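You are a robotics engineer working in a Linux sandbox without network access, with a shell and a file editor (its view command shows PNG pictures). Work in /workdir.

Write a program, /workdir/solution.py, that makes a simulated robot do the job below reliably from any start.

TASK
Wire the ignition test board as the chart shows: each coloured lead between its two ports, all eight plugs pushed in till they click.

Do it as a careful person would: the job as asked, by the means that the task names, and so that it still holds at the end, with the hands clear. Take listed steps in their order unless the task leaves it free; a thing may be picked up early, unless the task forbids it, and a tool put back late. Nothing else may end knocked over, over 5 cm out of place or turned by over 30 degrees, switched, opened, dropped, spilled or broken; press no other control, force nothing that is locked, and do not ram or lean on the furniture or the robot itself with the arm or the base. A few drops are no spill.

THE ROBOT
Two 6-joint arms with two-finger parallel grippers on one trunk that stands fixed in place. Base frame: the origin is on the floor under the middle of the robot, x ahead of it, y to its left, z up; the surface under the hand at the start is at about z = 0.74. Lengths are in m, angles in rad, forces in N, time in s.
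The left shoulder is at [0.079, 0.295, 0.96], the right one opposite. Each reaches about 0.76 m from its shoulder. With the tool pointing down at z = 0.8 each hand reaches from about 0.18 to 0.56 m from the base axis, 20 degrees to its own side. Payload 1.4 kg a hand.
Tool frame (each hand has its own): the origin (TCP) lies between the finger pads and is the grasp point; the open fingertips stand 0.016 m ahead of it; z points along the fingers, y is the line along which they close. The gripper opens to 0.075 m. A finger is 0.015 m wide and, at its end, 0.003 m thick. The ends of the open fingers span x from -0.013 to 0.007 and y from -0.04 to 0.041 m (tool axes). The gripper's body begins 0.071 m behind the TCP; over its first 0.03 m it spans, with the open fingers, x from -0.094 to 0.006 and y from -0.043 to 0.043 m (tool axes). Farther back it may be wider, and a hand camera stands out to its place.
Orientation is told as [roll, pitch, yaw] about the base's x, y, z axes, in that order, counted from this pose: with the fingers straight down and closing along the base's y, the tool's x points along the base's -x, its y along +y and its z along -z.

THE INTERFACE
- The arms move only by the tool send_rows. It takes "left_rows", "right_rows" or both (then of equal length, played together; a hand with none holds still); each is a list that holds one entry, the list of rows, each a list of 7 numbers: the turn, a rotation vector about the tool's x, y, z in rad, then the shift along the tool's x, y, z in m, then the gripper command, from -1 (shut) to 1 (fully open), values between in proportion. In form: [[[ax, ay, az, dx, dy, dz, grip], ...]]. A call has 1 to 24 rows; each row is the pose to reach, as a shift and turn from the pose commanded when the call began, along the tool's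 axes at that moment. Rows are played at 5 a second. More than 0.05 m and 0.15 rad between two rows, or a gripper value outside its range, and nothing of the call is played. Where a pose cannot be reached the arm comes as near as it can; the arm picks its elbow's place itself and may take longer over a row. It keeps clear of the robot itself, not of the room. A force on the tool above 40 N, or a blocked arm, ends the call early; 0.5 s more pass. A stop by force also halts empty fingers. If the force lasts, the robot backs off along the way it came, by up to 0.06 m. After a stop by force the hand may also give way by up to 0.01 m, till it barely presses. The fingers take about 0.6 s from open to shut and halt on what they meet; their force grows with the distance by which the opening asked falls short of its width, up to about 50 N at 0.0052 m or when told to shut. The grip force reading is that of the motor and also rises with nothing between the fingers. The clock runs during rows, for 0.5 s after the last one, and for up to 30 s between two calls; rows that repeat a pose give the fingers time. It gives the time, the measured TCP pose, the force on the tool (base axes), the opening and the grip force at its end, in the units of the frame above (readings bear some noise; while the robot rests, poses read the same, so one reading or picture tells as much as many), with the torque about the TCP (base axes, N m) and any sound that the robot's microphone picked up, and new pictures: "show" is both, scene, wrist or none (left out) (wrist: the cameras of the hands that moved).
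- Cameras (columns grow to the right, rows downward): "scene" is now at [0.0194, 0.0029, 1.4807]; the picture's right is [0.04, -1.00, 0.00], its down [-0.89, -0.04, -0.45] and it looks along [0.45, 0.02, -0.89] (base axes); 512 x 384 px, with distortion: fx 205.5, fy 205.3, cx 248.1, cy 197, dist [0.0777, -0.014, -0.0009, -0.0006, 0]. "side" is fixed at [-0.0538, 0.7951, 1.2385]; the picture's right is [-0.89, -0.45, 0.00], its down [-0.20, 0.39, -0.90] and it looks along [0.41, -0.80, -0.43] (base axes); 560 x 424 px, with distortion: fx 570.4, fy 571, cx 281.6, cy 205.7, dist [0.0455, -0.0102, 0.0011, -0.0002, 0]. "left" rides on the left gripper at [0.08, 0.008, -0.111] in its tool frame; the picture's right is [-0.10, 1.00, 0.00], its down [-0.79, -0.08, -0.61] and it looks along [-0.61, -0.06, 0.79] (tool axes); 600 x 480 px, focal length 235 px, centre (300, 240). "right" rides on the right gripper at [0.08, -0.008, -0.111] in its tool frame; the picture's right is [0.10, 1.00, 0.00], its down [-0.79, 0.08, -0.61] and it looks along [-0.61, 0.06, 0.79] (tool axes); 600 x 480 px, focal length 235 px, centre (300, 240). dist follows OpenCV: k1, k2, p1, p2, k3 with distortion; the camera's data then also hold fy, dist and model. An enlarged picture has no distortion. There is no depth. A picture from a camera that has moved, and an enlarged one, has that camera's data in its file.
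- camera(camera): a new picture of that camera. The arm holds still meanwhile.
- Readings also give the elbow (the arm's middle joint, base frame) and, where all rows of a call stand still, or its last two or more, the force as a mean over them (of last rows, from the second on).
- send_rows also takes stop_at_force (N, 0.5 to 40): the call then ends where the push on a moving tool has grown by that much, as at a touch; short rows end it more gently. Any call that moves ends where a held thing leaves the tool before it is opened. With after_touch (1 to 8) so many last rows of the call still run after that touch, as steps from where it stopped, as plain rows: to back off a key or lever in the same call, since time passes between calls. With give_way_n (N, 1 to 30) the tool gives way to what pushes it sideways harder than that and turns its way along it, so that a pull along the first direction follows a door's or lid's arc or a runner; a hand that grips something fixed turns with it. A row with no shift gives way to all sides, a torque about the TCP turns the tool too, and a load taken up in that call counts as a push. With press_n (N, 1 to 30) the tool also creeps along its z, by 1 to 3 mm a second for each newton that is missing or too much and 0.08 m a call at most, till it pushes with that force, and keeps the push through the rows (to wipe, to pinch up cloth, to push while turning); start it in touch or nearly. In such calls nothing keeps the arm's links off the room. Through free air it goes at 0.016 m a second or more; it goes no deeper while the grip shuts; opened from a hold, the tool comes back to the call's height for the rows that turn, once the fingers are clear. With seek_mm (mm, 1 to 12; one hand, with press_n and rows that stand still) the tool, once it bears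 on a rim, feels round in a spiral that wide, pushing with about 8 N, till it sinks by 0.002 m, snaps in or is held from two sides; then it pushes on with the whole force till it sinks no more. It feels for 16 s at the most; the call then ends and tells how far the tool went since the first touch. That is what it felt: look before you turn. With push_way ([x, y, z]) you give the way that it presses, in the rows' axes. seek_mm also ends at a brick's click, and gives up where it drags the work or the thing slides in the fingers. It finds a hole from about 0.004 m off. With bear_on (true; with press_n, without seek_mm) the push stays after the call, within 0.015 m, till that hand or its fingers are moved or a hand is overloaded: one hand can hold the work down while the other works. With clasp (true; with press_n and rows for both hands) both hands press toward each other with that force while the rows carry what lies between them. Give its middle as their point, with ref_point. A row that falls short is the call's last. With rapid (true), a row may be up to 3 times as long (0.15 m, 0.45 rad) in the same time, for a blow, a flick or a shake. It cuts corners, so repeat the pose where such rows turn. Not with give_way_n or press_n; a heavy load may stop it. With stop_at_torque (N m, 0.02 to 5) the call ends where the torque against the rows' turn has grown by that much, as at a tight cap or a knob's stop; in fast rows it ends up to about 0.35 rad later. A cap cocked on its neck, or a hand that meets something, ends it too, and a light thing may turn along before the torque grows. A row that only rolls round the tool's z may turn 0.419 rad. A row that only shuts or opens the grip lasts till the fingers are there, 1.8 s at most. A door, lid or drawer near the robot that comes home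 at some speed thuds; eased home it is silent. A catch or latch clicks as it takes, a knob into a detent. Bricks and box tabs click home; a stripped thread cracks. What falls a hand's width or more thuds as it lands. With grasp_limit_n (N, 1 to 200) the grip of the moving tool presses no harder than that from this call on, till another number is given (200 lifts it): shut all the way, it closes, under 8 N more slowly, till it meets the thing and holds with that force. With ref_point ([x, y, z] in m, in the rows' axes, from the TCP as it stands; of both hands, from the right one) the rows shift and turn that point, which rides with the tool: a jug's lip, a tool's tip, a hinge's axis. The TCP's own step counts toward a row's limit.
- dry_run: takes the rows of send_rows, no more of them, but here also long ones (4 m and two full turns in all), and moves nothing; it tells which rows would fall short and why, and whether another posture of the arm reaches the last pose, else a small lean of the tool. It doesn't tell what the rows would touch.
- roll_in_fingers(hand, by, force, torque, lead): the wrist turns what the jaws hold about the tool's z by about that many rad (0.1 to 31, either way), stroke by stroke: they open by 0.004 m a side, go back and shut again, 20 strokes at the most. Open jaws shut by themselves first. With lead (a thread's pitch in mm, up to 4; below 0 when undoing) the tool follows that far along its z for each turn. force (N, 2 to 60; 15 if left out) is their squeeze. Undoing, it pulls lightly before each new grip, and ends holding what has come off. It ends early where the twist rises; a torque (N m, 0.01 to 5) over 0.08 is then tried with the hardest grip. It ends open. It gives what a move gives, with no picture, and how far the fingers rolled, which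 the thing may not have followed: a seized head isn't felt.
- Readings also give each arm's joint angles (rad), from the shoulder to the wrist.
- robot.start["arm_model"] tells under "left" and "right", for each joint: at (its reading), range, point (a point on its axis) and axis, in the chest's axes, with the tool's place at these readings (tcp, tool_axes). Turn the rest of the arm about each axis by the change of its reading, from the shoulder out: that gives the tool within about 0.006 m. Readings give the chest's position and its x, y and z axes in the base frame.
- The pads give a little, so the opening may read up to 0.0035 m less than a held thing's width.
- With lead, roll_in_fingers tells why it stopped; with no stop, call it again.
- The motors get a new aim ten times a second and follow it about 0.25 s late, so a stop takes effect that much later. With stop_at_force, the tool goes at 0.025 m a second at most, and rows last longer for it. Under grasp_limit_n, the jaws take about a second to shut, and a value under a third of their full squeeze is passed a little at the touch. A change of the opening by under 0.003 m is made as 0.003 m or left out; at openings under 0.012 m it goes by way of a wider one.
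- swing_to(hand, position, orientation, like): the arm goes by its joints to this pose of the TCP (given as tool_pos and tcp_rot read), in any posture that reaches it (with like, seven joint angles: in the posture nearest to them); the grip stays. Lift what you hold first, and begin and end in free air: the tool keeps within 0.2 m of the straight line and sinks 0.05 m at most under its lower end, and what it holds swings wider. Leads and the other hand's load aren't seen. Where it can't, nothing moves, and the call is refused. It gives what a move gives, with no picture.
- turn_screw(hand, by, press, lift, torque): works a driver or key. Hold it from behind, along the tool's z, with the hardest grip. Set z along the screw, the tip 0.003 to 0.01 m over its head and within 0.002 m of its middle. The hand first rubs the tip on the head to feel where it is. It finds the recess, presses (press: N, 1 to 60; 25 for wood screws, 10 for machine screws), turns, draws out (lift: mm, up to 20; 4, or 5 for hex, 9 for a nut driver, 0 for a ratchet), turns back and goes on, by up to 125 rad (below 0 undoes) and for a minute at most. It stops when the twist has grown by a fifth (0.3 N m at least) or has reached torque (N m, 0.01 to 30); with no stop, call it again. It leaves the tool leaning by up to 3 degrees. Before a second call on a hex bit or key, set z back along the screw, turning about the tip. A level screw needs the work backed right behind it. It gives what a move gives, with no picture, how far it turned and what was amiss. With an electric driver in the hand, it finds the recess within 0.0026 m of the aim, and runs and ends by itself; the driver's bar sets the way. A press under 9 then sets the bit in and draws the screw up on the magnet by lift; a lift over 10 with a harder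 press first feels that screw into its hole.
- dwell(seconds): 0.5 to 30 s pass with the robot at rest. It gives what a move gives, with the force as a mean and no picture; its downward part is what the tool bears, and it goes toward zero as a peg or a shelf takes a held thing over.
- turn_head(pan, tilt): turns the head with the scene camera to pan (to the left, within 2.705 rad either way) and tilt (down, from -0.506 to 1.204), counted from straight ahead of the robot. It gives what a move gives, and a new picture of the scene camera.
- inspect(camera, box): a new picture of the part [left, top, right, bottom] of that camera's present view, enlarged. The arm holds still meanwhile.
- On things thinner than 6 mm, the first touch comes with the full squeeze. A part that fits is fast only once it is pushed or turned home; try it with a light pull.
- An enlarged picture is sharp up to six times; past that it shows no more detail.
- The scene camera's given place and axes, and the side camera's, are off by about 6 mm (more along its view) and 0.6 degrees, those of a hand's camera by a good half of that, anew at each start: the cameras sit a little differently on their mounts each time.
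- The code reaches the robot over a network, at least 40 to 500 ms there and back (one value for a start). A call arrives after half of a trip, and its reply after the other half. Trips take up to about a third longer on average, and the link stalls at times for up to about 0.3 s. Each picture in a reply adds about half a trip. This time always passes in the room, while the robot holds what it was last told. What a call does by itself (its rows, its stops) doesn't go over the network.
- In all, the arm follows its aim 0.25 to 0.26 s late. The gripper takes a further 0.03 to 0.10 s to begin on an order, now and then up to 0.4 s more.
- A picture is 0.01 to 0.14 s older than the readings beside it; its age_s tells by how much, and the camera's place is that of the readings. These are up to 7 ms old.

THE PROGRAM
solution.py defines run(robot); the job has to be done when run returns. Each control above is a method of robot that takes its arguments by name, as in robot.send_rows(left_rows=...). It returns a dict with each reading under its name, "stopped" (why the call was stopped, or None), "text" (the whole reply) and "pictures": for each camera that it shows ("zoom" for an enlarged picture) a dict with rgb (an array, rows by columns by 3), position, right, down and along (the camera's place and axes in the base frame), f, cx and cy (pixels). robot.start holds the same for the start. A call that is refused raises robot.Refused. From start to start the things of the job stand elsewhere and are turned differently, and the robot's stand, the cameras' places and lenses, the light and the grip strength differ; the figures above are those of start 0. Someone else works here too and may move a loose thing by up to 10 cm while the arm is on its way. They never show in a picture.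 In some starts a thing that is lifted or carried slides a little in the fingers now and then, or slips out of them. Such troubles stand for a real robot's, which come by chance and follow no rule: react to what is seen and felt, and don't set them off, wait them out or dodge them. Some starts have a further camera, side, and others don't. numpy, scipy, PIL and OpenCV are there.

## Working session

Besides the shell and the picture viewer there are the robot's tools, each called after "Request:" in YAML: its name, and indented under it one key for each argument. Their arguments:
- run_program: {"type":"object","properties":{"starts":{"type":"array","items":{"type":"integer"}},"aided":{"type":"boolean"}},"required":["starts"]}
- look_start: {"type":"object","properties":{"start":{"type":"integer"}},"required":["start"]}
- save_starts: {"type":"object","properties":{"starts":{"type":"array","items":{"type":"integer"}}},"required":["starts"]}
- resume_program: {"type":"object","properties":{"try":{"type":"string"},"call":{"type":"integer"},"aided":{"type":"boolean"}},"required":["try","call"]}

Start 0 reads:
t: 0.0
left_tool_pos: [0.333, 0.2122, 0.9568]
left_tcp_rot: [-0.005, 0.0, 0.0]
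left_ft_force: [-0.1, -0.4, -1.1]
left_wrist_torque: [0.02, -0.03, 0.03]
left_grip_width: 0.075
left_grip_force: 0.0
left_joint angles: [0.269, 0.218, 0.0, 1.676, 1.246, 1.566, 0.269]
left_elbow: [0.134, 0.28, 1.2179]
right_tool_pos: [0.2712, -0.0404, 0.9893]
right_tcp_rot: [-0.002, -0.007, 0.003]
right_ft_force: [-0.1, -0.6, 0.2]
right_wrist_torque: [-0.03, 0.0, 0.03]
right_grip_width: 0.075
right_grip_force: 0.1
right_joint angles: [0.798, 0.356, 0.0, 1.367, 1.415, 1.576, 0.794]
right_elbow: [0.1381, -0.22, 1.2069]
chest position: [-0.0002, 0.0001, 0.96]
chest axes: [[1.0, 0.0, 0.0], [0.0, 1.0, 0.0], [0.0, 0.0, 1.0]]
head pan, tilt: [0.044, 1.103]
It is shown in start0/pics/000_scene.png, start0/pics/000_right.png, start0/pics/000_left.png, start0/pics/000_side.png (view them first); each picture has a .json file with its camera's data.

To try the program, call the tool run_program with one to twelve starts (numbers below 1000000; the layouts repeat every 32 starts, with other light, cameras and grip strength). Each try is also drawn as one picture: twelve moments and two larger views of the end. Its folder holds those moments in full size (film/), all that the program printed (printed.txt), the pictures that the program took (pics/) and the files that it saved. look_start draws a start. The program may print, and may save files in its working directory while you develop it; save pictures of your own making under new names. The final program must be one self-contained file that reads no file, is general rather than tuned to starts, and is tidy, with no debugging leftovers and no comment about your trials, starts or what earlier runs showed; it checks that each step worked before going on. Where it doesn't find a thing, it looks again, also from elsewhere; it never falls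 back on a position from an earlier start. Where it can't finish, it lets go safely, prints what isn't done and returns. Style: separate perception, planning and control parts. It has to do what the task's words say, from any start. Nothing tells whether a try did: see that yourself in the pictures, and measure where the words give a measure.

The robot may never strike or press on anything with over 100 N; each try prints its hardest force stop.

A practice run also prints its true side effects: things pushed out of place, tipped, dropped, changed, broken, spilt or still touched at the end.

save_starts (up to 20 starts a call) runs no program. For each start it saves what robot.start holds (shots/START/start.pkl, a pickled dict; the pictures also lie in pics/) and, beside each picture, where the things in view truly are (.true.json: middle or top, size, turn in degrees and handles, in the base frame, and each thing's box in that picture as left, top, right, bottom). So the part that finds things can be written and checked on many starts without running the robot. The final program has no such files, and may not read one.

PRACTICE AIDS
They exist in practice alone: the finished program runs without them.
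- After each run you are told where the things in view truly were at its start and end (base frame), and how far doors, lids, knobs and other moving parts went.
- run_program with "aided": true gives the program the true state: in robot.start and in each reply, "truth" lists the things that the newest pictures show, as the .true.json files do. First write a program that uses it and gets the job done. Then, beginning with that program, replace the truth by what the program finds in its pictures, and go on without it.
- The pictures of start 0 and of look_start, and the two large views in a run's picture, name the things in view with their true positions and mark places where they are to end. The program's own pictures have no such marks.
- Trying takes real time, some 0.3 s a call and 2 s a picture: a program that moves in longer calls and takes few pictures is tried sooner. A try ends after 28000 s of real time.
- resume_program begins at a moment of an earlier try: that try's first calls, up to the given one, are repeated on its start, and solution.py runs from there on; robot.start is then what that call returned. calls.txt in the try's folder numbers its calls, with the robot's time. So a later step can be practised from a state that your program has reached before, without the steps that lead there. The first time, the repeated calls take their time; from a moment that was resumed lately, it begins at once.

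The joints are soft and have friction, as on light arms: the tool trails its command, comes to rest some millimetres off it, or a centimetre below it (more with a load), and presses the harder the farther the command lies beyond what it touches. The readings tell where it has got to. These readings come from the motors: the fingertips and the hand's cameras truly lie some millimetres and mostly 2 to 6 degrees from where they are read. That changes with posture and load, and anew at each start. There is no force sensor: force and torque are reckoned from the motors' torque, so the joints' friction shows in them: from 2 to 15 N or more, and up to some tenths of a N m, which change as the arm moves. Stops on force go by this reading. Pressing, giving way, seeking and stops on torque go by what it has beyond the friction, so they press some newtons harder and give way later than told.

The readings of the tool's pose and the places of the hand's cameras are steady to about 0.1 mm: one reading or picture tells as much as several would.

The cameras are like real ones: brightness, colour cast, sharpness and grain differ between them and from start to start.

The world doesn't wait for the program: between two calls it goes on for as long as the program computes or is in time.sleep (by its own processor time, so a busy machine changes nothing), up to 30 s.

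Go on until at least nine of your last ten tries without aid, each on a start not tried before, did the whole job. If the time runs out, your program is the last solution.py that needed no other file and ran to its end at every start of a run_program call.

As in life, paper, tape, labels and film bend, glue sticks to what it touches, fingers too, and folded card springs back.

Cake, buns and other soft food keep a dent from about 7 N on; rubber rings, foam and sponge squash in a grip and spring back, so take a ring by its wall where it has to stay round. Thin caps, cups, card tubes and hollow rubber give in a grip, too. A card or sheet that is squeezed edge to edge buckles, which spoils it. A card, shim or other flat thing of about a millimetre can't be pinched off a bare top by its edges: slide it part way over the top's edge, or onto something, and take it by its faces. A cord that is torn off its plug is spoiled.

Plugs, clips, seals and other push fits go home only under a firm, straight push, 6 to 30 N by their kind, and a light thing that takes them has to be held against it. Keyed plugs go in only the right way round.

```bash
cd /workdir; ls -laR . | head -50; nproc; free -g; python3 -c "import numpy, scipy, cv2, PIL; print(numpy.__version__, scipy.__version__, cv2.__version__, PIL.__version__)"; python3 --version
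```

```text
.:
total 16
drwxr-xr-x  4 agent agent 4096 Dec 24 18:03 .
drwxr-xr-x 22 root  root  4096 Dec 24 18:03 ..
drwxr-xr-x  2 agent agent 4096 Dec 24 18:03 pics
drwxr-xr-x  3 agent agent 4096 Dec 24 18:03 start0

./pics:
total 8
drwxr-xr-x 2 agent agent 4096 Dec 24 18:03 .
drwxr-xr-x 4 agent agent 4096 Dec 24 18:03 ..

./start0:
total 12
drwxr-xr-x 3 agent agent 4096 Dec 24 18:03 .
drwxr-xr-x 4 agent agent 4096 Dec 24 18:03 ..
drwxr-xr-x 2 agent agent 4096 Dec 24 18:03 pics

./start0/pics:
total 1564
drwxr-xr-x 2 agent agent   4096 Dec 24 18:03 .
drwxr-xr-x 3 agent agent   4096 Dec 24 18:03 ..
-rw-r--r-- 1 agent agent    197 Jan  1  1970 000_left.json
-rw-r--r-- 1 agent agent 473374 Jan  1  1970 000_left.png
-rw-r--r-- 1 agent agent    197 Jan  1  1970 000_right.json
-rw-r--r-- 1 agent agent 452671 Jan  1  1970 000_right.png
-rw-r--r-- 1 agent agent    276 Jan  1  1970 000_scene.json
-rw-r--r-- 1 agent agent 279751 Jan  1  1970 000_scene.png
-rw-r--r-- 1 agent agent    277 Jan  1  1970 000_side.json
-rw-r--r-- 1 agent agent 364192 Jan  1  1970 000_side.png
2
               total        used        free      shared  buff/cache   available
Mem:               3           0           3           0           0           3
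Swap:              0           0           0
2.3.5 1.16.1 4.12.0 12.3.0
Python 3.13.15
```

View /workdir/start0/pics/000_scene.png

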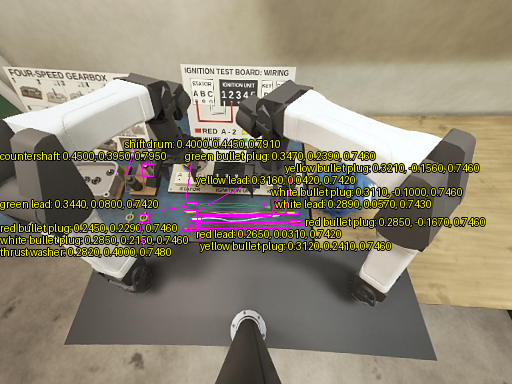

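View /workdir/start0/pics/000_right.png

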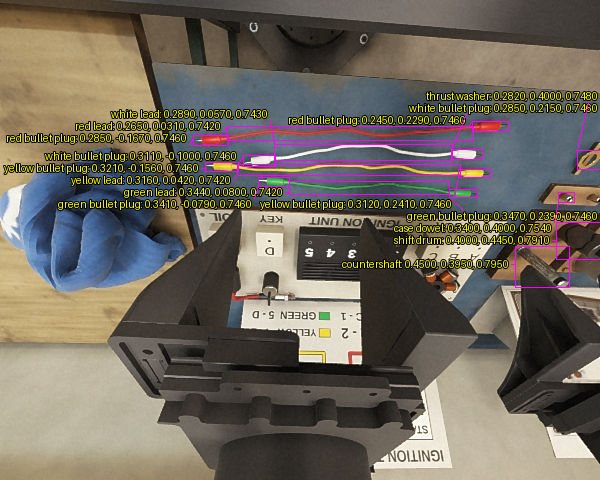

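View /workdir/start0/pics/000_left.png

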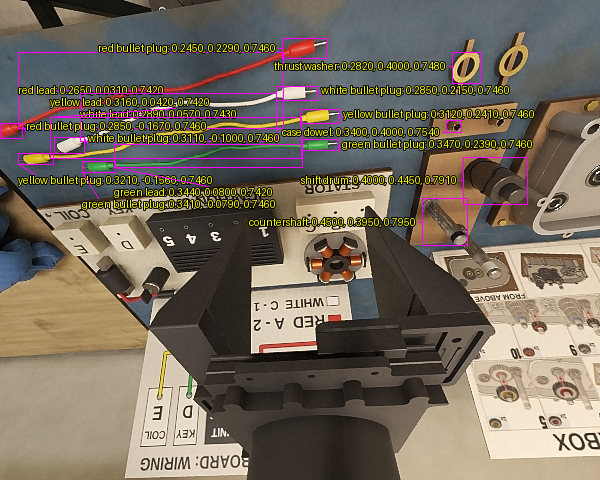

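View /workdir/start0/pics/000_side.png

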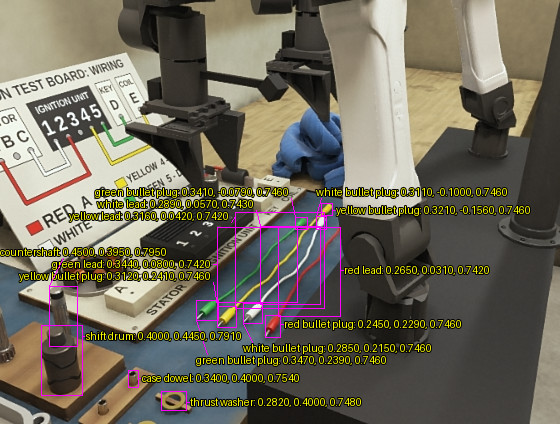

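Request:
save_starts:
  starts: [0,1,2,3,4,5,6,7,8,9,10,11,12,13,14,15]

```text
shots/0: start.pkl, pics/000_scene.true.json, pics/000_right.true.json, pics/000_left.true.json, pics/000_side.true.json
shots/1: start.pkl, pics/000_scene.true.json, pics/000_right.true.json, pics/000_left.true.json, pics/000_side.true.json
shots/2: start.pkl, pics/000_scene.true.json, pics/000_right.true.json, pics/000_left.true.json, pics/000_side.true.json
shots/3: start.pkl, pics/000_scene.true.json, pics/000_right.true.json, pics/000_left.true.json, pics/000_side.true.json
shots/4: start.pkl, pics/000_scene.true.json, pics/000_right.true.json, pics/000_left.true.json, pics/000_side.true.json
shots/5: start.pkl, pics/000_scene.true.json, pics/000_right.true.json, pics/000_left.true.json, pics/000_side.true.json
shots/6: start.pkl, pics/000_scene.true.json, pics/000_right.true.json, pics/000_left.true.json, pics/000_side.true.json
shots/7: start.pkl, pics/000_scene.true.json, pics/000_right.true.json, pics/000_left.true.json, pics/000_side.true.json
shots/8: start.pkl, pics/000_scene.true.json, pics/000_right.true.json, pics/000_left.true.json, pics/000_side.true.json
shots/9: start.pkl, pics/000_scene.true.json, pics/000_right.true.json, pics/000_left.true.json, pics/000_side.true.json
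shots/10: start.pkl, pics/000_scene.true.json, pics/000_right.true.json, pics/000_left.true.json, pics/000_side.true.json
shots/11: start.pkl, pics/000_scene.true.json, pics/000_right.true.json, pics/000_left.true.json, pics/000_side.true.json
shots/12: start.pkl, pics/000_scene.true.json, pics/000_right.true.json, pics/000_left.true.json, pics/000_side.true.json
shots/13: start.pkl, pics/000_scene.true.json, pics/000_right.true.json, pics/000_left.true.json, pics/000_side.true.json
shots/14: start.pkl, pics/000_scene.true.json, pics/000_right.true.json, pics/000_left.true.json, pics/000_side.true.json
shots/15: start.pkl, pics/000_scene.true.json, pics/000_right.true.json, pics/000_left.true.json, pics/000_side.true.json
```

```bash
cd /workdir; cat start0/pics/*.json; ls -R shots | head -40
```

```text
{"position": [0.2532, 0.2201, 1.068], "right": [0.098, 0.9951, -0.0057], "down": [0.7866, -0.074, 0.6131], "along": [0.6096, -0.0646, -0.7901], "f": 234.9, "cx": 300.0, "cy": 240.0, "age_s": 0.049}{"position": [0.1905, -0.0477, 1.1], "right": [-0.0992, 0.9951, -0.0033], "down": [0.7825, 0.0801, 0.6175], "along": [0.6148, 0.0587, -0.7866], "f": 234.9, "cx": 300.0, "cy": 240.0, "age_s": 0.038}{"position": [0.0194, 0.0029, 1.4807], "right": [0.043, -0.9991, 0.0], "down": [-0.8919, -0.0384, -0.4507], "along": [0.4502, 0.0194, -0.8927], "f": 205.5, "cx": 248.1, "cy": 197.0, "fy": 205.3, "dist": [0.0777, -0.014, -0.0009, -0.0006, 0], "model": "radial", "age_s": 0.049}{"position": [-0.0538, 0.7951, 1.2385], "right": [-0.8909, -0.4542, 0.0], "down": [-0.197, 0.3864, -0.901], "along": [0.4093, -0.8027, -0.4338], "f": 570.4, "cx": 281.6, "cy": 205.7, "fy": 571.0, "dist": [0.0455, -0.0102, 0.0011, -0.0002, 0], "model": "radial", "age_s": 0.027}shots:
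0
1
10
11
12
13
14
15
2
3
4
5
6
7
8
9

shots/0:
pics
start.pkl

shots/0/pics:
000_left.json
000_left.png
000_left.true.json
000_right.json
000_right.png
000_right.true.json
000_scene.json
000_scene.png
000_scene.true.json
000_side.json
000_side.png
000_side.true.json

shots/1:
pics
start.pkl
```

```bash
cd /workdir; for c in scene right left side; do echo $c; cat shots/0/pics/000_$c.true.json; echo; done; python3 -c "
import pickle
d=pickle.load(open('shots/0/start.pkl','rb'))
for k,v in d.items():
    if k=='pictures':
        for c,p in v.items(): print(c,{a:(b if a!='rgb' else b.shape) for a,b in p.items()})
    else: print(k,':',v)
"
```

```text
scene
{"time_s": 0.0, "things": [{"name": "red lead", "centre": [0.265, 0.031, 0.742], "corners": [[0.248, 0.202, 0.746], [0.281, -0.14, 0.746], [0.281, -0.14, 0.746], [0.248, 0.202, 0.746]], "top_z": 0.746, "box": [196, 222, 289, 228]}, {"name": "red bullet plug", "centre": [0.245, 0.229, 0.746], "size": [0.012, 0.012, 0.04], "yaw": 7.0, "tilt": 90, "foot_top_z": [0.74, 0.752], "box": [183, 227, 196, 230]}, {"name": "red bullet plug", "centre": [0.285, -0.167, 0.746], "size": [0.012, 0.012, 0.04], "yaw": -174.0, "tilt": 90, "foot_top_z": [0.74, 0.752], "box": [289, 220, 301, 224]}, {"name": "white lead", "centre": [0.289, 0.057, 0.743], "corners": [[0.284, 0.188, 0.745], [0.305, -0.074, 0.745], [0.305, -0.074, 0.745], [0.284, 0.188, 0.745]], "top_z": 0.745, "box": [201, 216, 271, 222]}, {"name": "white bullet plug", "centre": [0.285, 0.215, 0.746], "size": [0.012, 0.012, 0.04], "yaw": 178.0, "tilt": 90, "foot_top_z": [0.738, 0.753], "box": [189, 217, 201, 220]}, {"name": "white bullet plug", "centre": [0.311, -0.1, 0.746], "size": [0.012, 0.012, 0.04], "yaw": 13.0, "tilt": 90, "foot_top_z": [0.738, 0.753], "box": [271, 213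, 283, 217]}, {"name": "yellow lead", "centre": [0.316, 0.042, 0.742], "corners": [[0.313, 0.214, 0.746], [0.321, -0.129, 0.746], [0.321, -0.129, 0.746], [0.313, 0.214, 0.746]], "top_z": 0.746, "box": [196, 211, 286, 214]}, {"name": "yellow bullet plug", "centre": [0.312, 0.241, 0.746], "size": [0.012, 0.012, 0.04], "yaw": 155.0, "tilt": 90, "foot_top_z": [0.74, 0.752], "box": [183, 210, 196, 213]}, {"name": "yellow bullet plug", "centre": [0.321, -0.156, 0.746], "size": [0.012, 0.012, 0.04], "yaw": 179.0, "tilt": 90, "foot_top_z": [0.74, 0.752], "box": [285, 211, 298, 214]}, {"name": "green lead", "centre": [0.344, 0.08, 0.742], "corners": [[0.346, 0.212, 0.746], [0.341, -0.052, 0.746], [0.341, -0.052, 0.746], [0.346, 0.212, 0.746]], "top_z": 0.746, "box": [197, 203, 264, 207]}, {"name": "green bullet plug", "centre": [0.347, 0.239, 0.746], "size": [0.012, 0.012, 0.04], "yaw": 0.0, "tilt": 90, "foot_top_z": [0.74, 0.752], "box": [185, 202, 197, 205]}, {"name": "green bullet plug", "centre": [0.341, -0.079, 0.746], "size": [0.012, 0.012, 0.04], "yaw": 13.0, "tilt": 90, "foot_top_z": [0.74, 0.752]}, {"name": "countershaft", "centre": [0.45, 0.395, 0.795], "size": [0.025, 0.025, 0.102], "yaw": 90.0, "tilt": 0, "foot_top_z": [0.744, 0.846], "box": [142, 164, 153, 176]}, {"name": "case dowel", "centre": [0.34, 0.4, 0.754], "size": [0.01, 0.01, 0.02], "yaw": 90.0, "tilt": 0, "foot_top_z": [0.744, 0.764]}, {"name": "thrust washer", "centre": [0.282, 0.4, 0.748], "size": [0.028, 0.027, 0.002], "yaw": 90.0, "tilt": 0, "foot_top_z": [0.747, 0.749], "box": [139, 214, 148, 222]}, {"name": "shift drum", "centre": [0.4, 0.445, 0.791], "size": [0.035, 0.035, 0.091], "yaw": 90.0, "tilt": 0, "foot_top_z": [0.746, 0.837], "box": [125, 175, 143, 191]}]}
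right
{"time_s": 0.0, "things": [{"name": "red lead", "centre": [0.265, 0.031, 0.742], "corners": [[0.248, 0.202, 0.746], [0.281, -0.14, 0.746], [0.281, -0.14, 0.746], [0.248, 0.202, 0.746]], "top_z": 0.746, "box": [227, 126, 473, 140]}, {"name": "red bullet plug", "centre": [0.245, 0.229, 0.746], "size": [0.012, 0.012, 0.04], "yaw": 7.0, "tilt": 90, "foot_top_z": [0.74, 0.752], "box": [472, 121, 508, 131]}, {"name": "red bullet plug", "centre": [0.285, -0.167, 0.746], "size": [0.012, 0.012, 0.04], "yaw": -174.0, "tilt": 90, "foot_top_z": [0.74, 0.752], "box": [193, 135, 228, 145]}, {"name": "white lead", "centre": [0.289, 0.057, 0.743], "corners": [[0.284, 0.188, 0.745], [0.305, -0.074, 0.745], [0.305, -0.074, 0.745], [0.284, 0.188, 0.745]], "top_z": 0.745, "box": [274, 144, 452, 160]}, {"name": "white bullet plug", "centre": [0.285, 0.215, 0.746], "size": [0.012, 0.012, 0.04], "yaw": 178.0, "tilt": 90, "foot_top_z": [0.738, 0.753], "box": [451, 149, 482, 159]}, {"name": "white bullet plug", "centre": [0.311, -0.1, 0.746], "size": [0.012, 0.012, 0.04], "yaw": 13.0, "tilt": 90, "foot_top_z": [0.738, 0.753], "box": [243, 155, 275, 166]}, {"name": "yellow lead", "centre": [0.316, 0.042, 0.742], "corners": [[0.313, 0.214, 0.746], [0.321, -0.129, 0.746], [0.321, -0.129, 0.746], [0.313, 0.214, 0.746]], "top_z": 0.746, "box": [237, 164, 460, 175]}, {"name": "yellow bullet plug", "centre": [0.312, 0.241, 0.746], "size": [0.012, 0.012, 0.04], "yaw": 155.0, "tilt": 90, "foot_top_z": [0.74, 0.752], "box": [458, 169, 490, 177]}, {"name": "yellow bullet plug", "centre": [0.321, -0.156, 0.746], "size": [0.012, 0.012, 0.04], "yaw": 179.0, "tilt": 90, "foot_top_z": [0.74, 0.752], "box": [205, 162, 238, 171]}, {"name": "green lead", "centre": [0.344, 0.08, 0.742], "corners": [[0.346, 0.212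, 0.746], [0.341, -0.052, 0.746], [0.341, -0.052, 0.746], [0.346, 0.212, 0.746]], "top_z": 0.746, "box": [289, 181, 449, 194]}, {"name": "green bullet plug", "centre": [0.347, 0.239, 0.746], "size": [0.012, 0.012, 0.04], "yaw": 0.0, "tilt": 90, "foot_top_z": [0.74, 0.752], "box": [449, 189, 477, 197]}, {"name": "green bullet plug", "centre": [0.341, -0.079, 0.746], "size": [0.012, 0.012, 0.04], "yaw": 13.0, "tilt": 90, "foot_top_z": [0.74, 0.752], "box": [258, 177, 289, 186]}, {"name": "countershaft", "centre": [0.45, 0.395, 0.795], "size": [0.025, 0.025, 0.102], "yaw": 90.0, "tilt": 0, "foot_top_z": [0.744, 0.846], "box": [515, 246, 569, 287]}, {"name": "case dowel", "centre": [0.34, 0.4, 0.754], "size": [0.01, 0.01, 0.02], "yaw": 90.0, "tilt": 0, "foot_top_z": [0.744, 0.764], "box": [558, 192, 574, 202]}, {"name": "thrust washer", "centre": [0.282, 0.4, 0.748], "size": [0.028, 0.027, 0.002], "yaw": 90.0, "tilt": 0, "foot_top_z": [0.747, 0.749], "box": [577, 150, 600, 169]}, {"name": "shift drum", "centre": [0.4, 0.445, 0.791], "size": [0.035, 0.035, 0.091], "yaw": 90.0, "tilt": 0, "foot_top_z": [0.746, 0.837], "box": [556, 222, 600, 259]}]}
left
{"time_s": 0.0, "things": [{"name": "red lead", "centre": [0.265, 0.031, 0.742], "corners": [[0.248, 0.202, 0.746], [0.281, -0.14, 0.746], [0.281, -0.14, 0.746], [0.248, 0.202, 0.746]], "top_z": 0.746, "box": [18, 52, 283, 128]}, {"name": "red bullet plug", "centre": [0.245, 0.229, 0.746], "size": [0.012, 0.012, 0.04], "yaw": 7.0, "tilt": 90, "foot_top_z": [0.74, 0.752], "box": [282, 38, 327, 58]}, {"name": "red bullet plug", "centre": [0.285, -0.167, 0.746], "size": [0.012, 0.012, 0.04], "yaw": -174.0, "tilt": 90, "foot_top_z": [0.74, 0.752], "box": [0, 123, 22, 138]}, {"name": "white lead", "centre": [0.289, 0.057, 0.743], "corners":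 [[0.284, 0.188, 0.745], [0.305, -0.074, 0.745], [0.305, -0.074, 0.745], [0.284, 0.188, 0.745]], "top_z": 0.745, "box": [80, 93, 276, 141]}, {"name": "white bullet plug", "centre": [0.285, 0.215, 0.746], "size": [0.012, 0.012, 0.04], "yaw": 178.0, "tilt": 90, "foot_top_z": [0.738, 0.753], "box": [276, 86, 317, 100]}, {"name": "white bullet plug", "centre": [0.311, -0.1, 0.746], "size": [0.012, 0.012, 0.04], "yaw": 13.0, "tilt": 90, "foot_top_z": [0.738, 0.753], "box": [54, 137, 84, 153]}, {"name": "yellow lead", "centre": [0.316, 0.042, 0.742], "corners": [[0.313, 0.214, 0.746], [0.321, -0.129, 0.746], [0.321, -0.129, 0.746], [0.313, 0.214, 0.746]], "top_z": 0.746, "box": [50, 117, 301, 158]}, {"name": "yellow bullet plug", "centre": [0.312, 0.241, 0.746], "size": [0.012, 0.012, 0.04], "yaw": 155.0, "tilt": 90, "foot_top_z": [0.74, 0.752], "box": [300, 109, 339, 123]}, {"name": "yellow bullet plug", "centre": [0.321, -0.156, 0.746], "size": [0.012, 0.012, 0.04], "yaw": 179.0, "tilt": 90, "foot_top_z": [0.74, 0.752], "box": [18, 153, 53, 164]}, {"name": "green lead", "centre": [0.344, 0.08, 0.742], "corners": [[0.346, 0.212, 0.746], [0.341, -0.052, 0.746], [0.341, -0.052, 0.746], [0.346, 0.212, 0.746]], "top_z": 0.746, "box": [114, 144, 302, 167]}, {"name": "green bullet plug", "centre": [0.347, 0.239, 0.746], "size": [0.012, 0.012, 0.04], "yaw": 0.0, "tilt": 90, "foot_top_z": [0.74, 0.752], "box": [302, 139, 338, 150]}, {"name": "green bullet plug", "centre": [0.341, -0.079, 0.746], "size": [0.012, 0.012, 0.04], "yaw": 13.0, "tilt": 90, "foot_top_z": [0.74, 0.752], "box": [82, 161, 115, 172]}, {"name": "countershaft", "centre": [0.45, 0.395, 0.795], "size": [0.025, 0.025, 0.102], "yaw": 90.0, "tilt": 0, "foot_top_z": [0.744, 0.846], "box": [422, 198, 467, 245]}, {"name":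 "case dowel", "centre": [0.34, 0.4, 0.754], "size": [0.01, 0.01, 0.02], "yaw": 90.0, "tilt": 0, "foot_top_z": [0.744, 0.764], "box": [446, 120, 461, 132]}, {"name": "thrust washer", "centre": [0.282, 0.4, 0.748], "size": [0.028, 0.027, 0.002], "yaw": 90.0, "tilt": 0, "foot_top_z": [0.747, 0.749], "box": [452, 52, 480, 83]}, {"name": "shift drum", "centre": [0.4, 0.445, 0.791], "size": [0.035, 0.035, 0.091], "yaw": 90.0, "tilt": 0, "foot_top_z": [0.746, 0.837], "box": [463, 157, 527, 204]}]}
side
{"time_s": 0.0, "things": [{"name": "red lead", "centre": [0.265, 0.031, 0.742], "corners": [[0.248, 0.202, 0.746], [0.281, -0.14, 0.746], [0.281, -0.14, 0.746], [0.248, 0.202, 0.746]], "top_z": 0.746, "box": [278, 227, 340, 316]}, {"name": "red bullet plug", "centre": [0.245, 0.229, 0.746], "size": [0.012, 0.012, 0.04], "yaw": 7.0, "tilt": 90, "foot_top_z": [0.74, 0.752], "box": [265, 315, 280, 337]}, {"name": "red bullet plug", "centre": [0.285, -0.167, 0.746], "size": [0.012, 0.012, 0.04], "yaw": -174.0, "tilt": 90, "foot_top_z": [0.74, 0.752]}, {"name": "white lead", "centre": [0.289, 0.057, 0.743], "corners": [[0.284, 0.188, 0.745], [0.305, -0.074, 0.745], [0.305, -0.074, 0.745], [0.284, 0.188, 0.745]], "top_z": 0.745, "box": [260, 226, 320, 304]}, {"name": "white bullet plug", "centre": [0.285, 0.215, 0.746], "size": [0.012, 0.012, 0.04], "yaw": 178.0, "tilt": 90, "foot_top_z": [0.738, 0.753], "box": [243, 303, 262, 323]}, {"name": "white bullet plug", "centre": [0.311, -0.1, 0.746], "size": [0.012, 0.012, 0.04], "yaw": 13.0, "tilt": 90, "foot_top_z": [0.738, 0.753], "box": [316, 216, 326, 229]}, {"name": "yellow lead", "centre": [0.316, 0.042, 0.742], "corners": [[0.313, 0.214, 0.746], [0.321, -0.129, 0.746], [0.321, -0.129, 0.746], [0.313, 0.214, 0.746]], "top_z": 0.746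, "box": [235, 212, 324, 308]}, {"name": "yellow bullet plug", "centre": [0.312, 0.241, 0.746], "size": [0.012, 0.012, 0.04], "yaw": 155.0, "tilt": 90, "foot_top_z": [0.74, 0.752], "box": [217, 306, 236, 327]}, {"name": "yellow bullet plug", "centre": [0.321, -0.156, 0.746], "size": [0.012, 0.012, 0.04], "yaw": 179.0, "tilt": 90, "foot_top_z": [0.74, 0.752], "box": [321, 203, 332, 215]}, {"name": "green lead", "centre": [0.344, 0.08, 0.742], "corners": [[0.346, 0.212, 0.746], [0.341, -0.052, 0.746], [0.341, -0.052, 0.746], [0.346, 0.212, 0.746]], "top_z": 0.746, "box": [217, 227, 297, 302]}, {"name": "green bullet plug", "centre": [0.347, 0.239, 0.746], "size": [0.012, 0.012, 0.04], "yaw": 0.0, "tilt": 90, "foot_top_z": [0.74, 0.752], "box": [196, 300, 218, 320]}, {"name": "green bullet plug", "centre": [0.341, -0.079, 0.746], "size": [0.012, 0.012, 0.04], "yaw": 13.0, "tilt": 90, "foot_top_z": [0.74, 0.752], "box": [295, 217, 307, 229]}, {"name": "countershaft", "centre": [0.45, 0.395, 0.795], "size": [0.025, 0.025, 0.102], "yaw": 90.0, "tilt": 0, "foot_top_z": [0.744, 0.846], "box": [49, 286, 77, 346]}, {"name": "case dowel", "centre": [0.34, 0.4, 0.754], "size": [0.01, 0.01, 0.02], "yaw": 90.0, "tilt": 0, "foot_top_z": [0.744, 0.764], "box": [128, 370, 138, 387]}, {"name": "thrust washer", "centre": [0.282, 0.4, 0.748], "size": [0.028, 0.027, 0.002], "yaw": 90.0, "tilt": 0, "foot_top_z": [0.747, 0.749], "box": [161, 391, 186, 410]}, {"name": "shift drum", "centre": [0.4, 0.445, 0.791], "size": [0.035, 0.035, 0.091], "yaw": 90.0, "tilt": 0, "foot_top_z": [0.746, 0.837], "box": [41, 325, 82, 395]}]}
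stopped : None
text : t: 0.0
left_tool_pos: [0.333, 0.2122, 0.9568]
left_tcp_rot: [-0.005, 0.0, 0.0]
left_ft_force: [-0.1, -0.4, -1.1]
left_wrist_torque: [0.02, -0.03, 0.03]
left_grip_width: 0.075
left_grip_force: 0.0
left_joint angles: [0.269, 0.218, 0.0, 1.676, 1.246, 1.566, 0.269]
left_elbow: [0.134, 0.28, 1.2179]
right_tool_pos: [0.2712, -0.0404, 0.9893]
right_tcp_rot: [-0.002, -0.007, 0.003]
right_ft_force: [-0.1, -0.6, 0.2]
right_wrist_torque: [-0.03, 0.0, 0.03]
right_grip_width: 0.075
right_grip_force: 0.1
right_joint angles: [0.798, 0.356, 0.0, 1.367, 1.415, 1.576, 0.794]
right_elbow: [0.1381, -0.22, 1.2069]
chest position: [-0.0002, 0.0001, 0.96]
chest axes: [[1.0, 0.0, 0.0], [0.0, 1.0, 0.0], [0.0, 0.0, 1.0]]
head pan, tilt: [0.044, 1.103]
t : 0.0
left_tool_pos : [0.333, 0.2122, 0.9568]
left_tcp_rot : [-0.005, 0.0, 0.0]
left_ft_force : [-0.1, -0.4, -1.1]
left_wrist_torque : [0.02, -0.03, 0.03]
left_grip_width : 0.075
left_grip_force : 0.0
left_joint angles : [0.269, 0.218, 0.0, 1.676, 1.246, 1.566, 0.269]
left_elbow : [0.134, 0.28, 1.2179]
right_tool_pos : [0.2712, -0.0404, 0.9893]
right_tcp_rot : [-0.002, -0.007, 0.003]
right_ft_force : [-0.1, -0.6, 0.2]
right_wrist_torque : [-0.03, 0.0, 0.03]
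right_grip_width : 0.075
right_grip_force : 0.1
right_joint angles : [0.798, 0.356, 0.0, 1.367, 1.415, 1.576, 0.794]
right_elbow : [0.1381, -0.22, 1.2069]
chest position : [-0.0002, 0.0001, 0.96]
chest axes : [[1.0, 0.0, 0.0], [0.0, 1.0, 0.0], [0.0, 0.0, 1.0]]
head pan, tilt : [0.044, 1.103]
scene {'position': array([0.0194, 0.0029, 1.4807]), 'right': array([ 0.043 , -0.9991,  0.    ]), 'down': array([-0.8919, -0.0384, -0.4507]), 'along': array([ 0.4502,  0.0194, -0.8927]), 'f': 205.5, 'cx': 248.1, 'cy': 197.0, 'fy': 205.3, 'dist': array([ 0.0777, -0.014 , -0.0009, -0.0006,  0.    ]), 'model': 'radial', 'age_s': 0.049, 'rgb': (384, 512, 3)}
right {'position': array([ 0.1905, -0.0477,  1.1   ]), 'right': array([-0.0992,  0.9951, -0.0033]), 'down': array([0.7825, 0.0801, 0.6175]), 'along': array([ 0.6148,  0.0587, -0.7866]), 'f': 234.9, 'cx': 300.0, 'cy': 240.0, 'age_s': 0.038, 'rgb': (480, 600, 3)}
left {'position': array([0.2532, 0.2201, 1.068 ]), 'right': array([ 0.098 ,  0.9951, -0.0057]), 'down': array([ 0.7866, -0.074 ,  0.6131]), 'along': array([ 0.6096, -0.0646, -0.7901]), 'f': 234.9, 'cx': 300.0, 'cy': 240.0, 'age_s': 0.049, 'rgb': (480, 600, 3)}
side {'position': array([-0.0538,  0.7951,  1.2385]), 'right': array([-0.8909, -0.4542,  0.    ]), 'down': array([-0.197 ,  0.3864, -0.901 ]), 'along': array([ 0.4093, -0.8027, -0.4338]), 'f': 570.4, 'cx': 281.6, 'cy': 205.7, 'fy': 571.0, 'dist': array([ 0.0455, -0.0102,  0.0011, -0.0002,  0.    ]), 'model': 'radial', 'age_s': 0.027, 'rgb': (424, 560, 3)}
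arm_model : {'left': {'at': [0.26861, 0.21782, 0.0, 1.67499, 1.24704, 1.56626, 0.26861], 'range': [[-2.58309, 3.01942], [-1.53589, 2.05949], [0.0, 0.0], [0.03491, 3.05433], [-1.53589, 1.53589], [0.03491, 3.10669], [-2.05949, 2.05949]], 'point': [[0.06, 0.3, -0.0409], [0.0793, 0.2947, 0.0], [0.0793, 0.2947, 0.0], [0.1343, 0.2795, 0.2578], [0.3767, 0.2128, 0.2371], [0.4149, 0.2023, 0.1632], [0.3768, 0.2126, 0.1278]], 'axis': [[0.0, 0.0, -1.0], [0.2653, 0.9642, 0.0], [0.0, 0.0, 0.0], [0.2653, 0.9642, 0.0], [0.2653, 0.9642, 0.0], [0.9642, -0.2653, 0.0018], [-0.0005, 0.0048, 1.0]], 'slides': [False, False, False, False, False, False, False], 'tcp': [0.3329, 0.212, -0.0032], 'tool_axes': [[-1.0, -0.0001, -0.0005], [-0.0001, 1.0, -0.0048], [0.0005, -0.0048, -1.0]]}, 'right': {'at': [0.79692, 0.3557, 0.0, 1.36607, 1.41599, 1.57673, 0.79412], 'range': [[-2.58309, 3.01942], [-1.53589, 2.05949], [0.0, 0.0], [0.03491, 3.05433], [-1.53589, 1.53589], [0.03491, 3.10669], [-2.05949, 2.05949]], 'point': [[0.06, -0.3, -0.0409], [0.074, -0.2857, 0.0], [0.074, -0.2857, 0.0], [0.1382, -0.2199, 0.2475], [0.3138, -0.0402, 0.27], [0.3416, -0.0118, 0.1961], [0.3143, -0.0401, 0.1607]], 'axis': [[0.0, 0.0, 1.0], [-0.7152, 0.6989, 0.0], [0.0, 0.0, 0.0], [-0.7152, 0.6989, 0.0], [-0.7152, 0.6989, 0.0], [-0.6989, -0.7152, -0.004], [0.007, -0.0012, -1.0]], 'slides': [False, False, False, False, False, False, False], 'tcp': [0.2712, -0.0404, 0.0294], 'tool_axes': [[-1.0, -0.0027, -0.007], [-0.0027, 1.0, -0.0012], [0.007, -0.0012, -1.0]]}}
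```

```bash
cd /workdir; python3 -c "
from PIL import Image
import numpy as np
for c in ['scene','left','right','side']:
    im=Image.open(f'shots/0/pics/000_{c}.png'); im=im.resize((im.width*2,im.height*2),Image.LANCZOS); im.save(f'pics/s0_{c}.png')
"
```

```text
(no output)
```

View /workdir/pics/s0_scene.png

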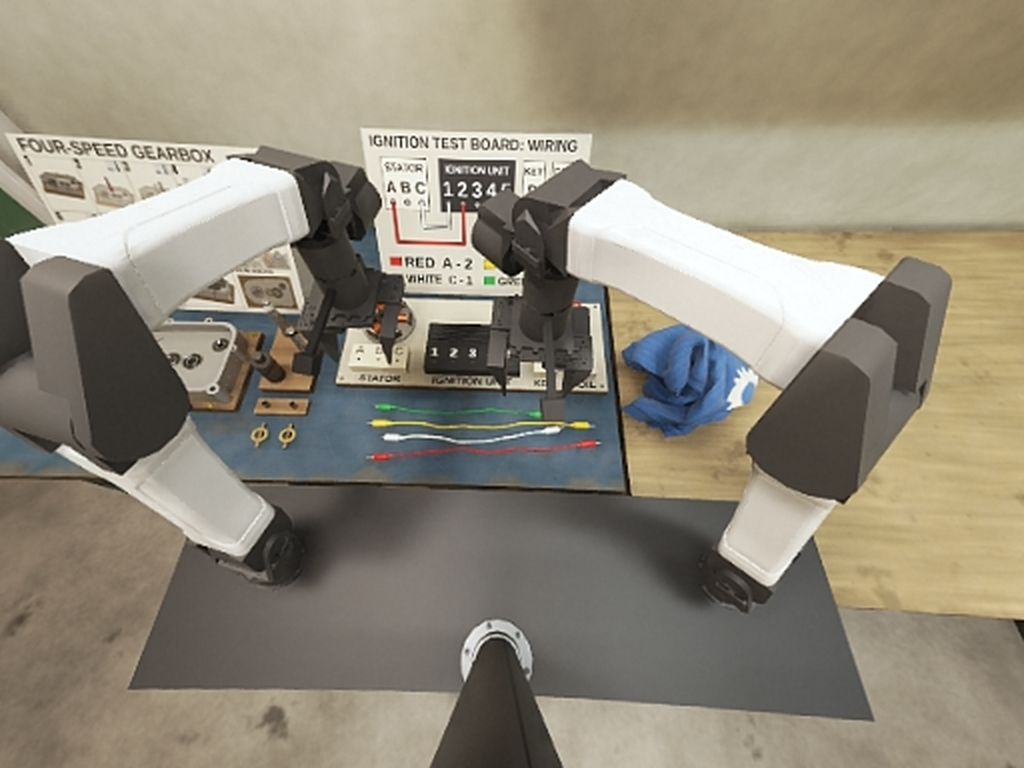

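View /workdir/pics/s0_left.png

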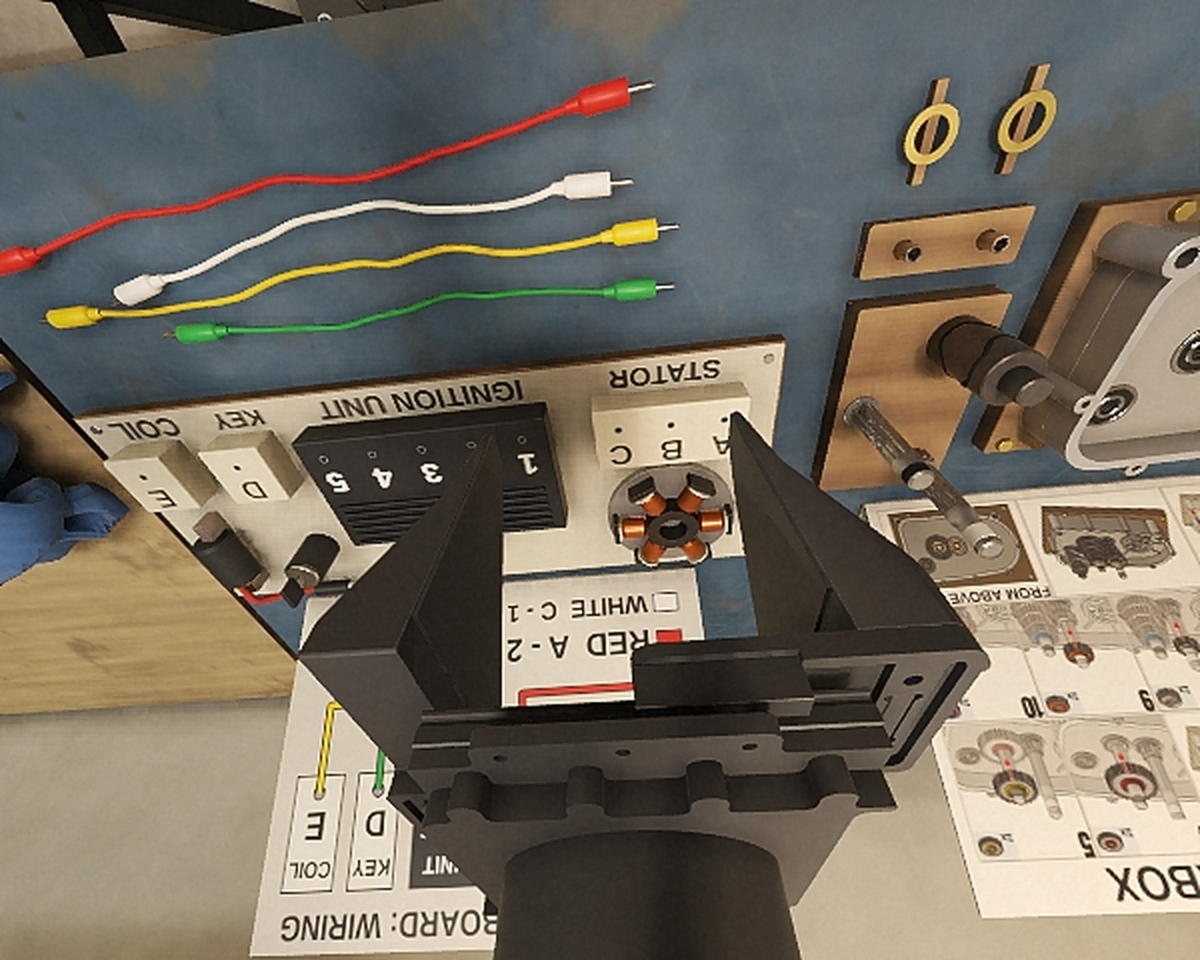

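View /workdir/pics/s0_side.png

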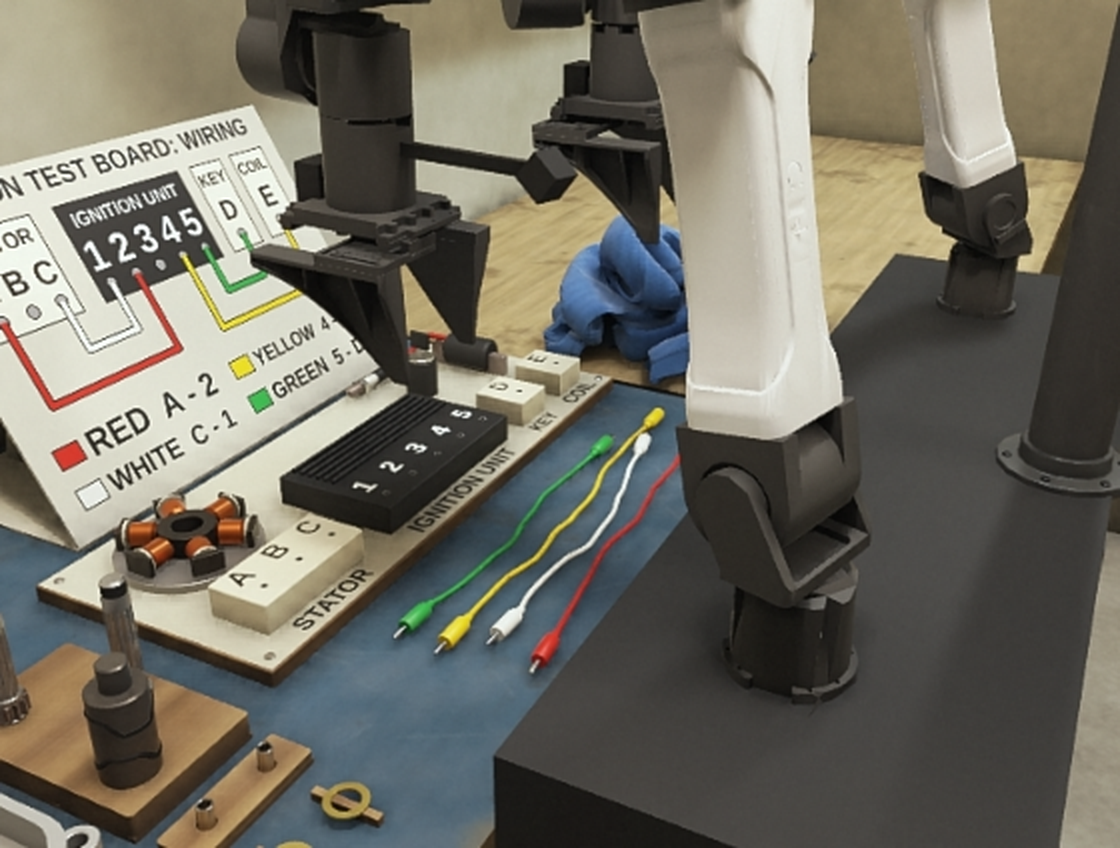

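Request:
save_starts:
  starts: [16,17,18,19,20,21,22,23,24,25,26,27,28,29,30,31]

```text
shots/16: start.pkl, pics/000_scene.true.json, pics/000_right.true.json, pics/000_left.true.json, pics/000_side.true.json
shots/17: start.pkl, pics/000_scene.true.json, pics/000_right.true.json, pics/000_left.true.json, pics/000_side.true.json
shots/18: start.pkl, pics/000_scene.true.json, pics/000_right.true.json, pics/000_left.true.json, pics/000_side.true.json
shots/19: start.pkl, pics/000_scene.true.json, pics/000_right.true.json, pics/000_left.true.json, pics/000_side.true.json
shots/20: start.pkl, pics/000_scene.true.json, pics/000_right.true.json, pics/000_left.true.json, pics/000_side.true.json
shots/21: start.pkl, pics/000_scene.true.json, pics/000_right.true.json, pics/000_left.true.json, pics/000_side.true.json
shots/22: start.pkl, pics/000_scene.true.json, pics/000_right.true.json, pics/000_left.true.json, pics/000_side.true.json
shots/23: start.pkl, pics/000_scene.true.json, pics/000_right.true.json, pics/000_left.true.json, pics/000_side.true.json
shots/24: start.pkl, pics/000_scene.true.json, pics/000_right.true.json, pics/000_left.true.json, pics/000_side.true.json
shots/25: start.pkl, pics/000_scene.true.json, pics/000_right.true.json, pics/000_left.true.json, pics/000_side.true.json
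shots/26: start.pkl, pics/000_scene.true.json, pics/000_right.true.json, pics/000_left.true.json, pics/000_side.true.json
shots/27: start.pkl, pics/000_scene.true.json, pics/000_right.true.json, pics/000_left.true.json, pics/000_side.true.json
shots/28: start.pkl, pics/000_scene.true.json, pics/000_right.true.json, pics/000_left.true.json, pics/000_side.true.json
shots/29: start.pkl, pics/000_scene.true.json, pics/000_right.true.json, pics/000_left.true.json, pics/000_side.true.json
shots/30: start.pkl, pics/000_scene.true.json, pics/000_right.true.json, pics/000_left.true.json, pics/000_side.true.json
shots/31: start.pkl, pics/000_scene.true.json, pics/000_right.true.json, pics/000_left.true.json, pics/000_side.true.json
```

```bash
cd /workdir; python3 -c "
from PIL import Image, ImageDraw
import numpy as np
for g in range(2):
  W=Image.new('RGB',(4*400,2*400*3//4*2))
  for i in range(16):
    s=g*16+i
    try: im=Image.open(f'shots/{s}/pics/000_scene.png')
    except: continue
    im=im.crop((100,20,400,245+0)).resize((400,300),Image.LANCZOS)
    ImageDraw.Draw(im).text((5,5),str(s),fill=(255,0,0))
    W.paste(im,((i%4)*400,(i//4)*300))
  W.save(f'pics/ov{g}.png')
"
```

```text
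(no output)
```

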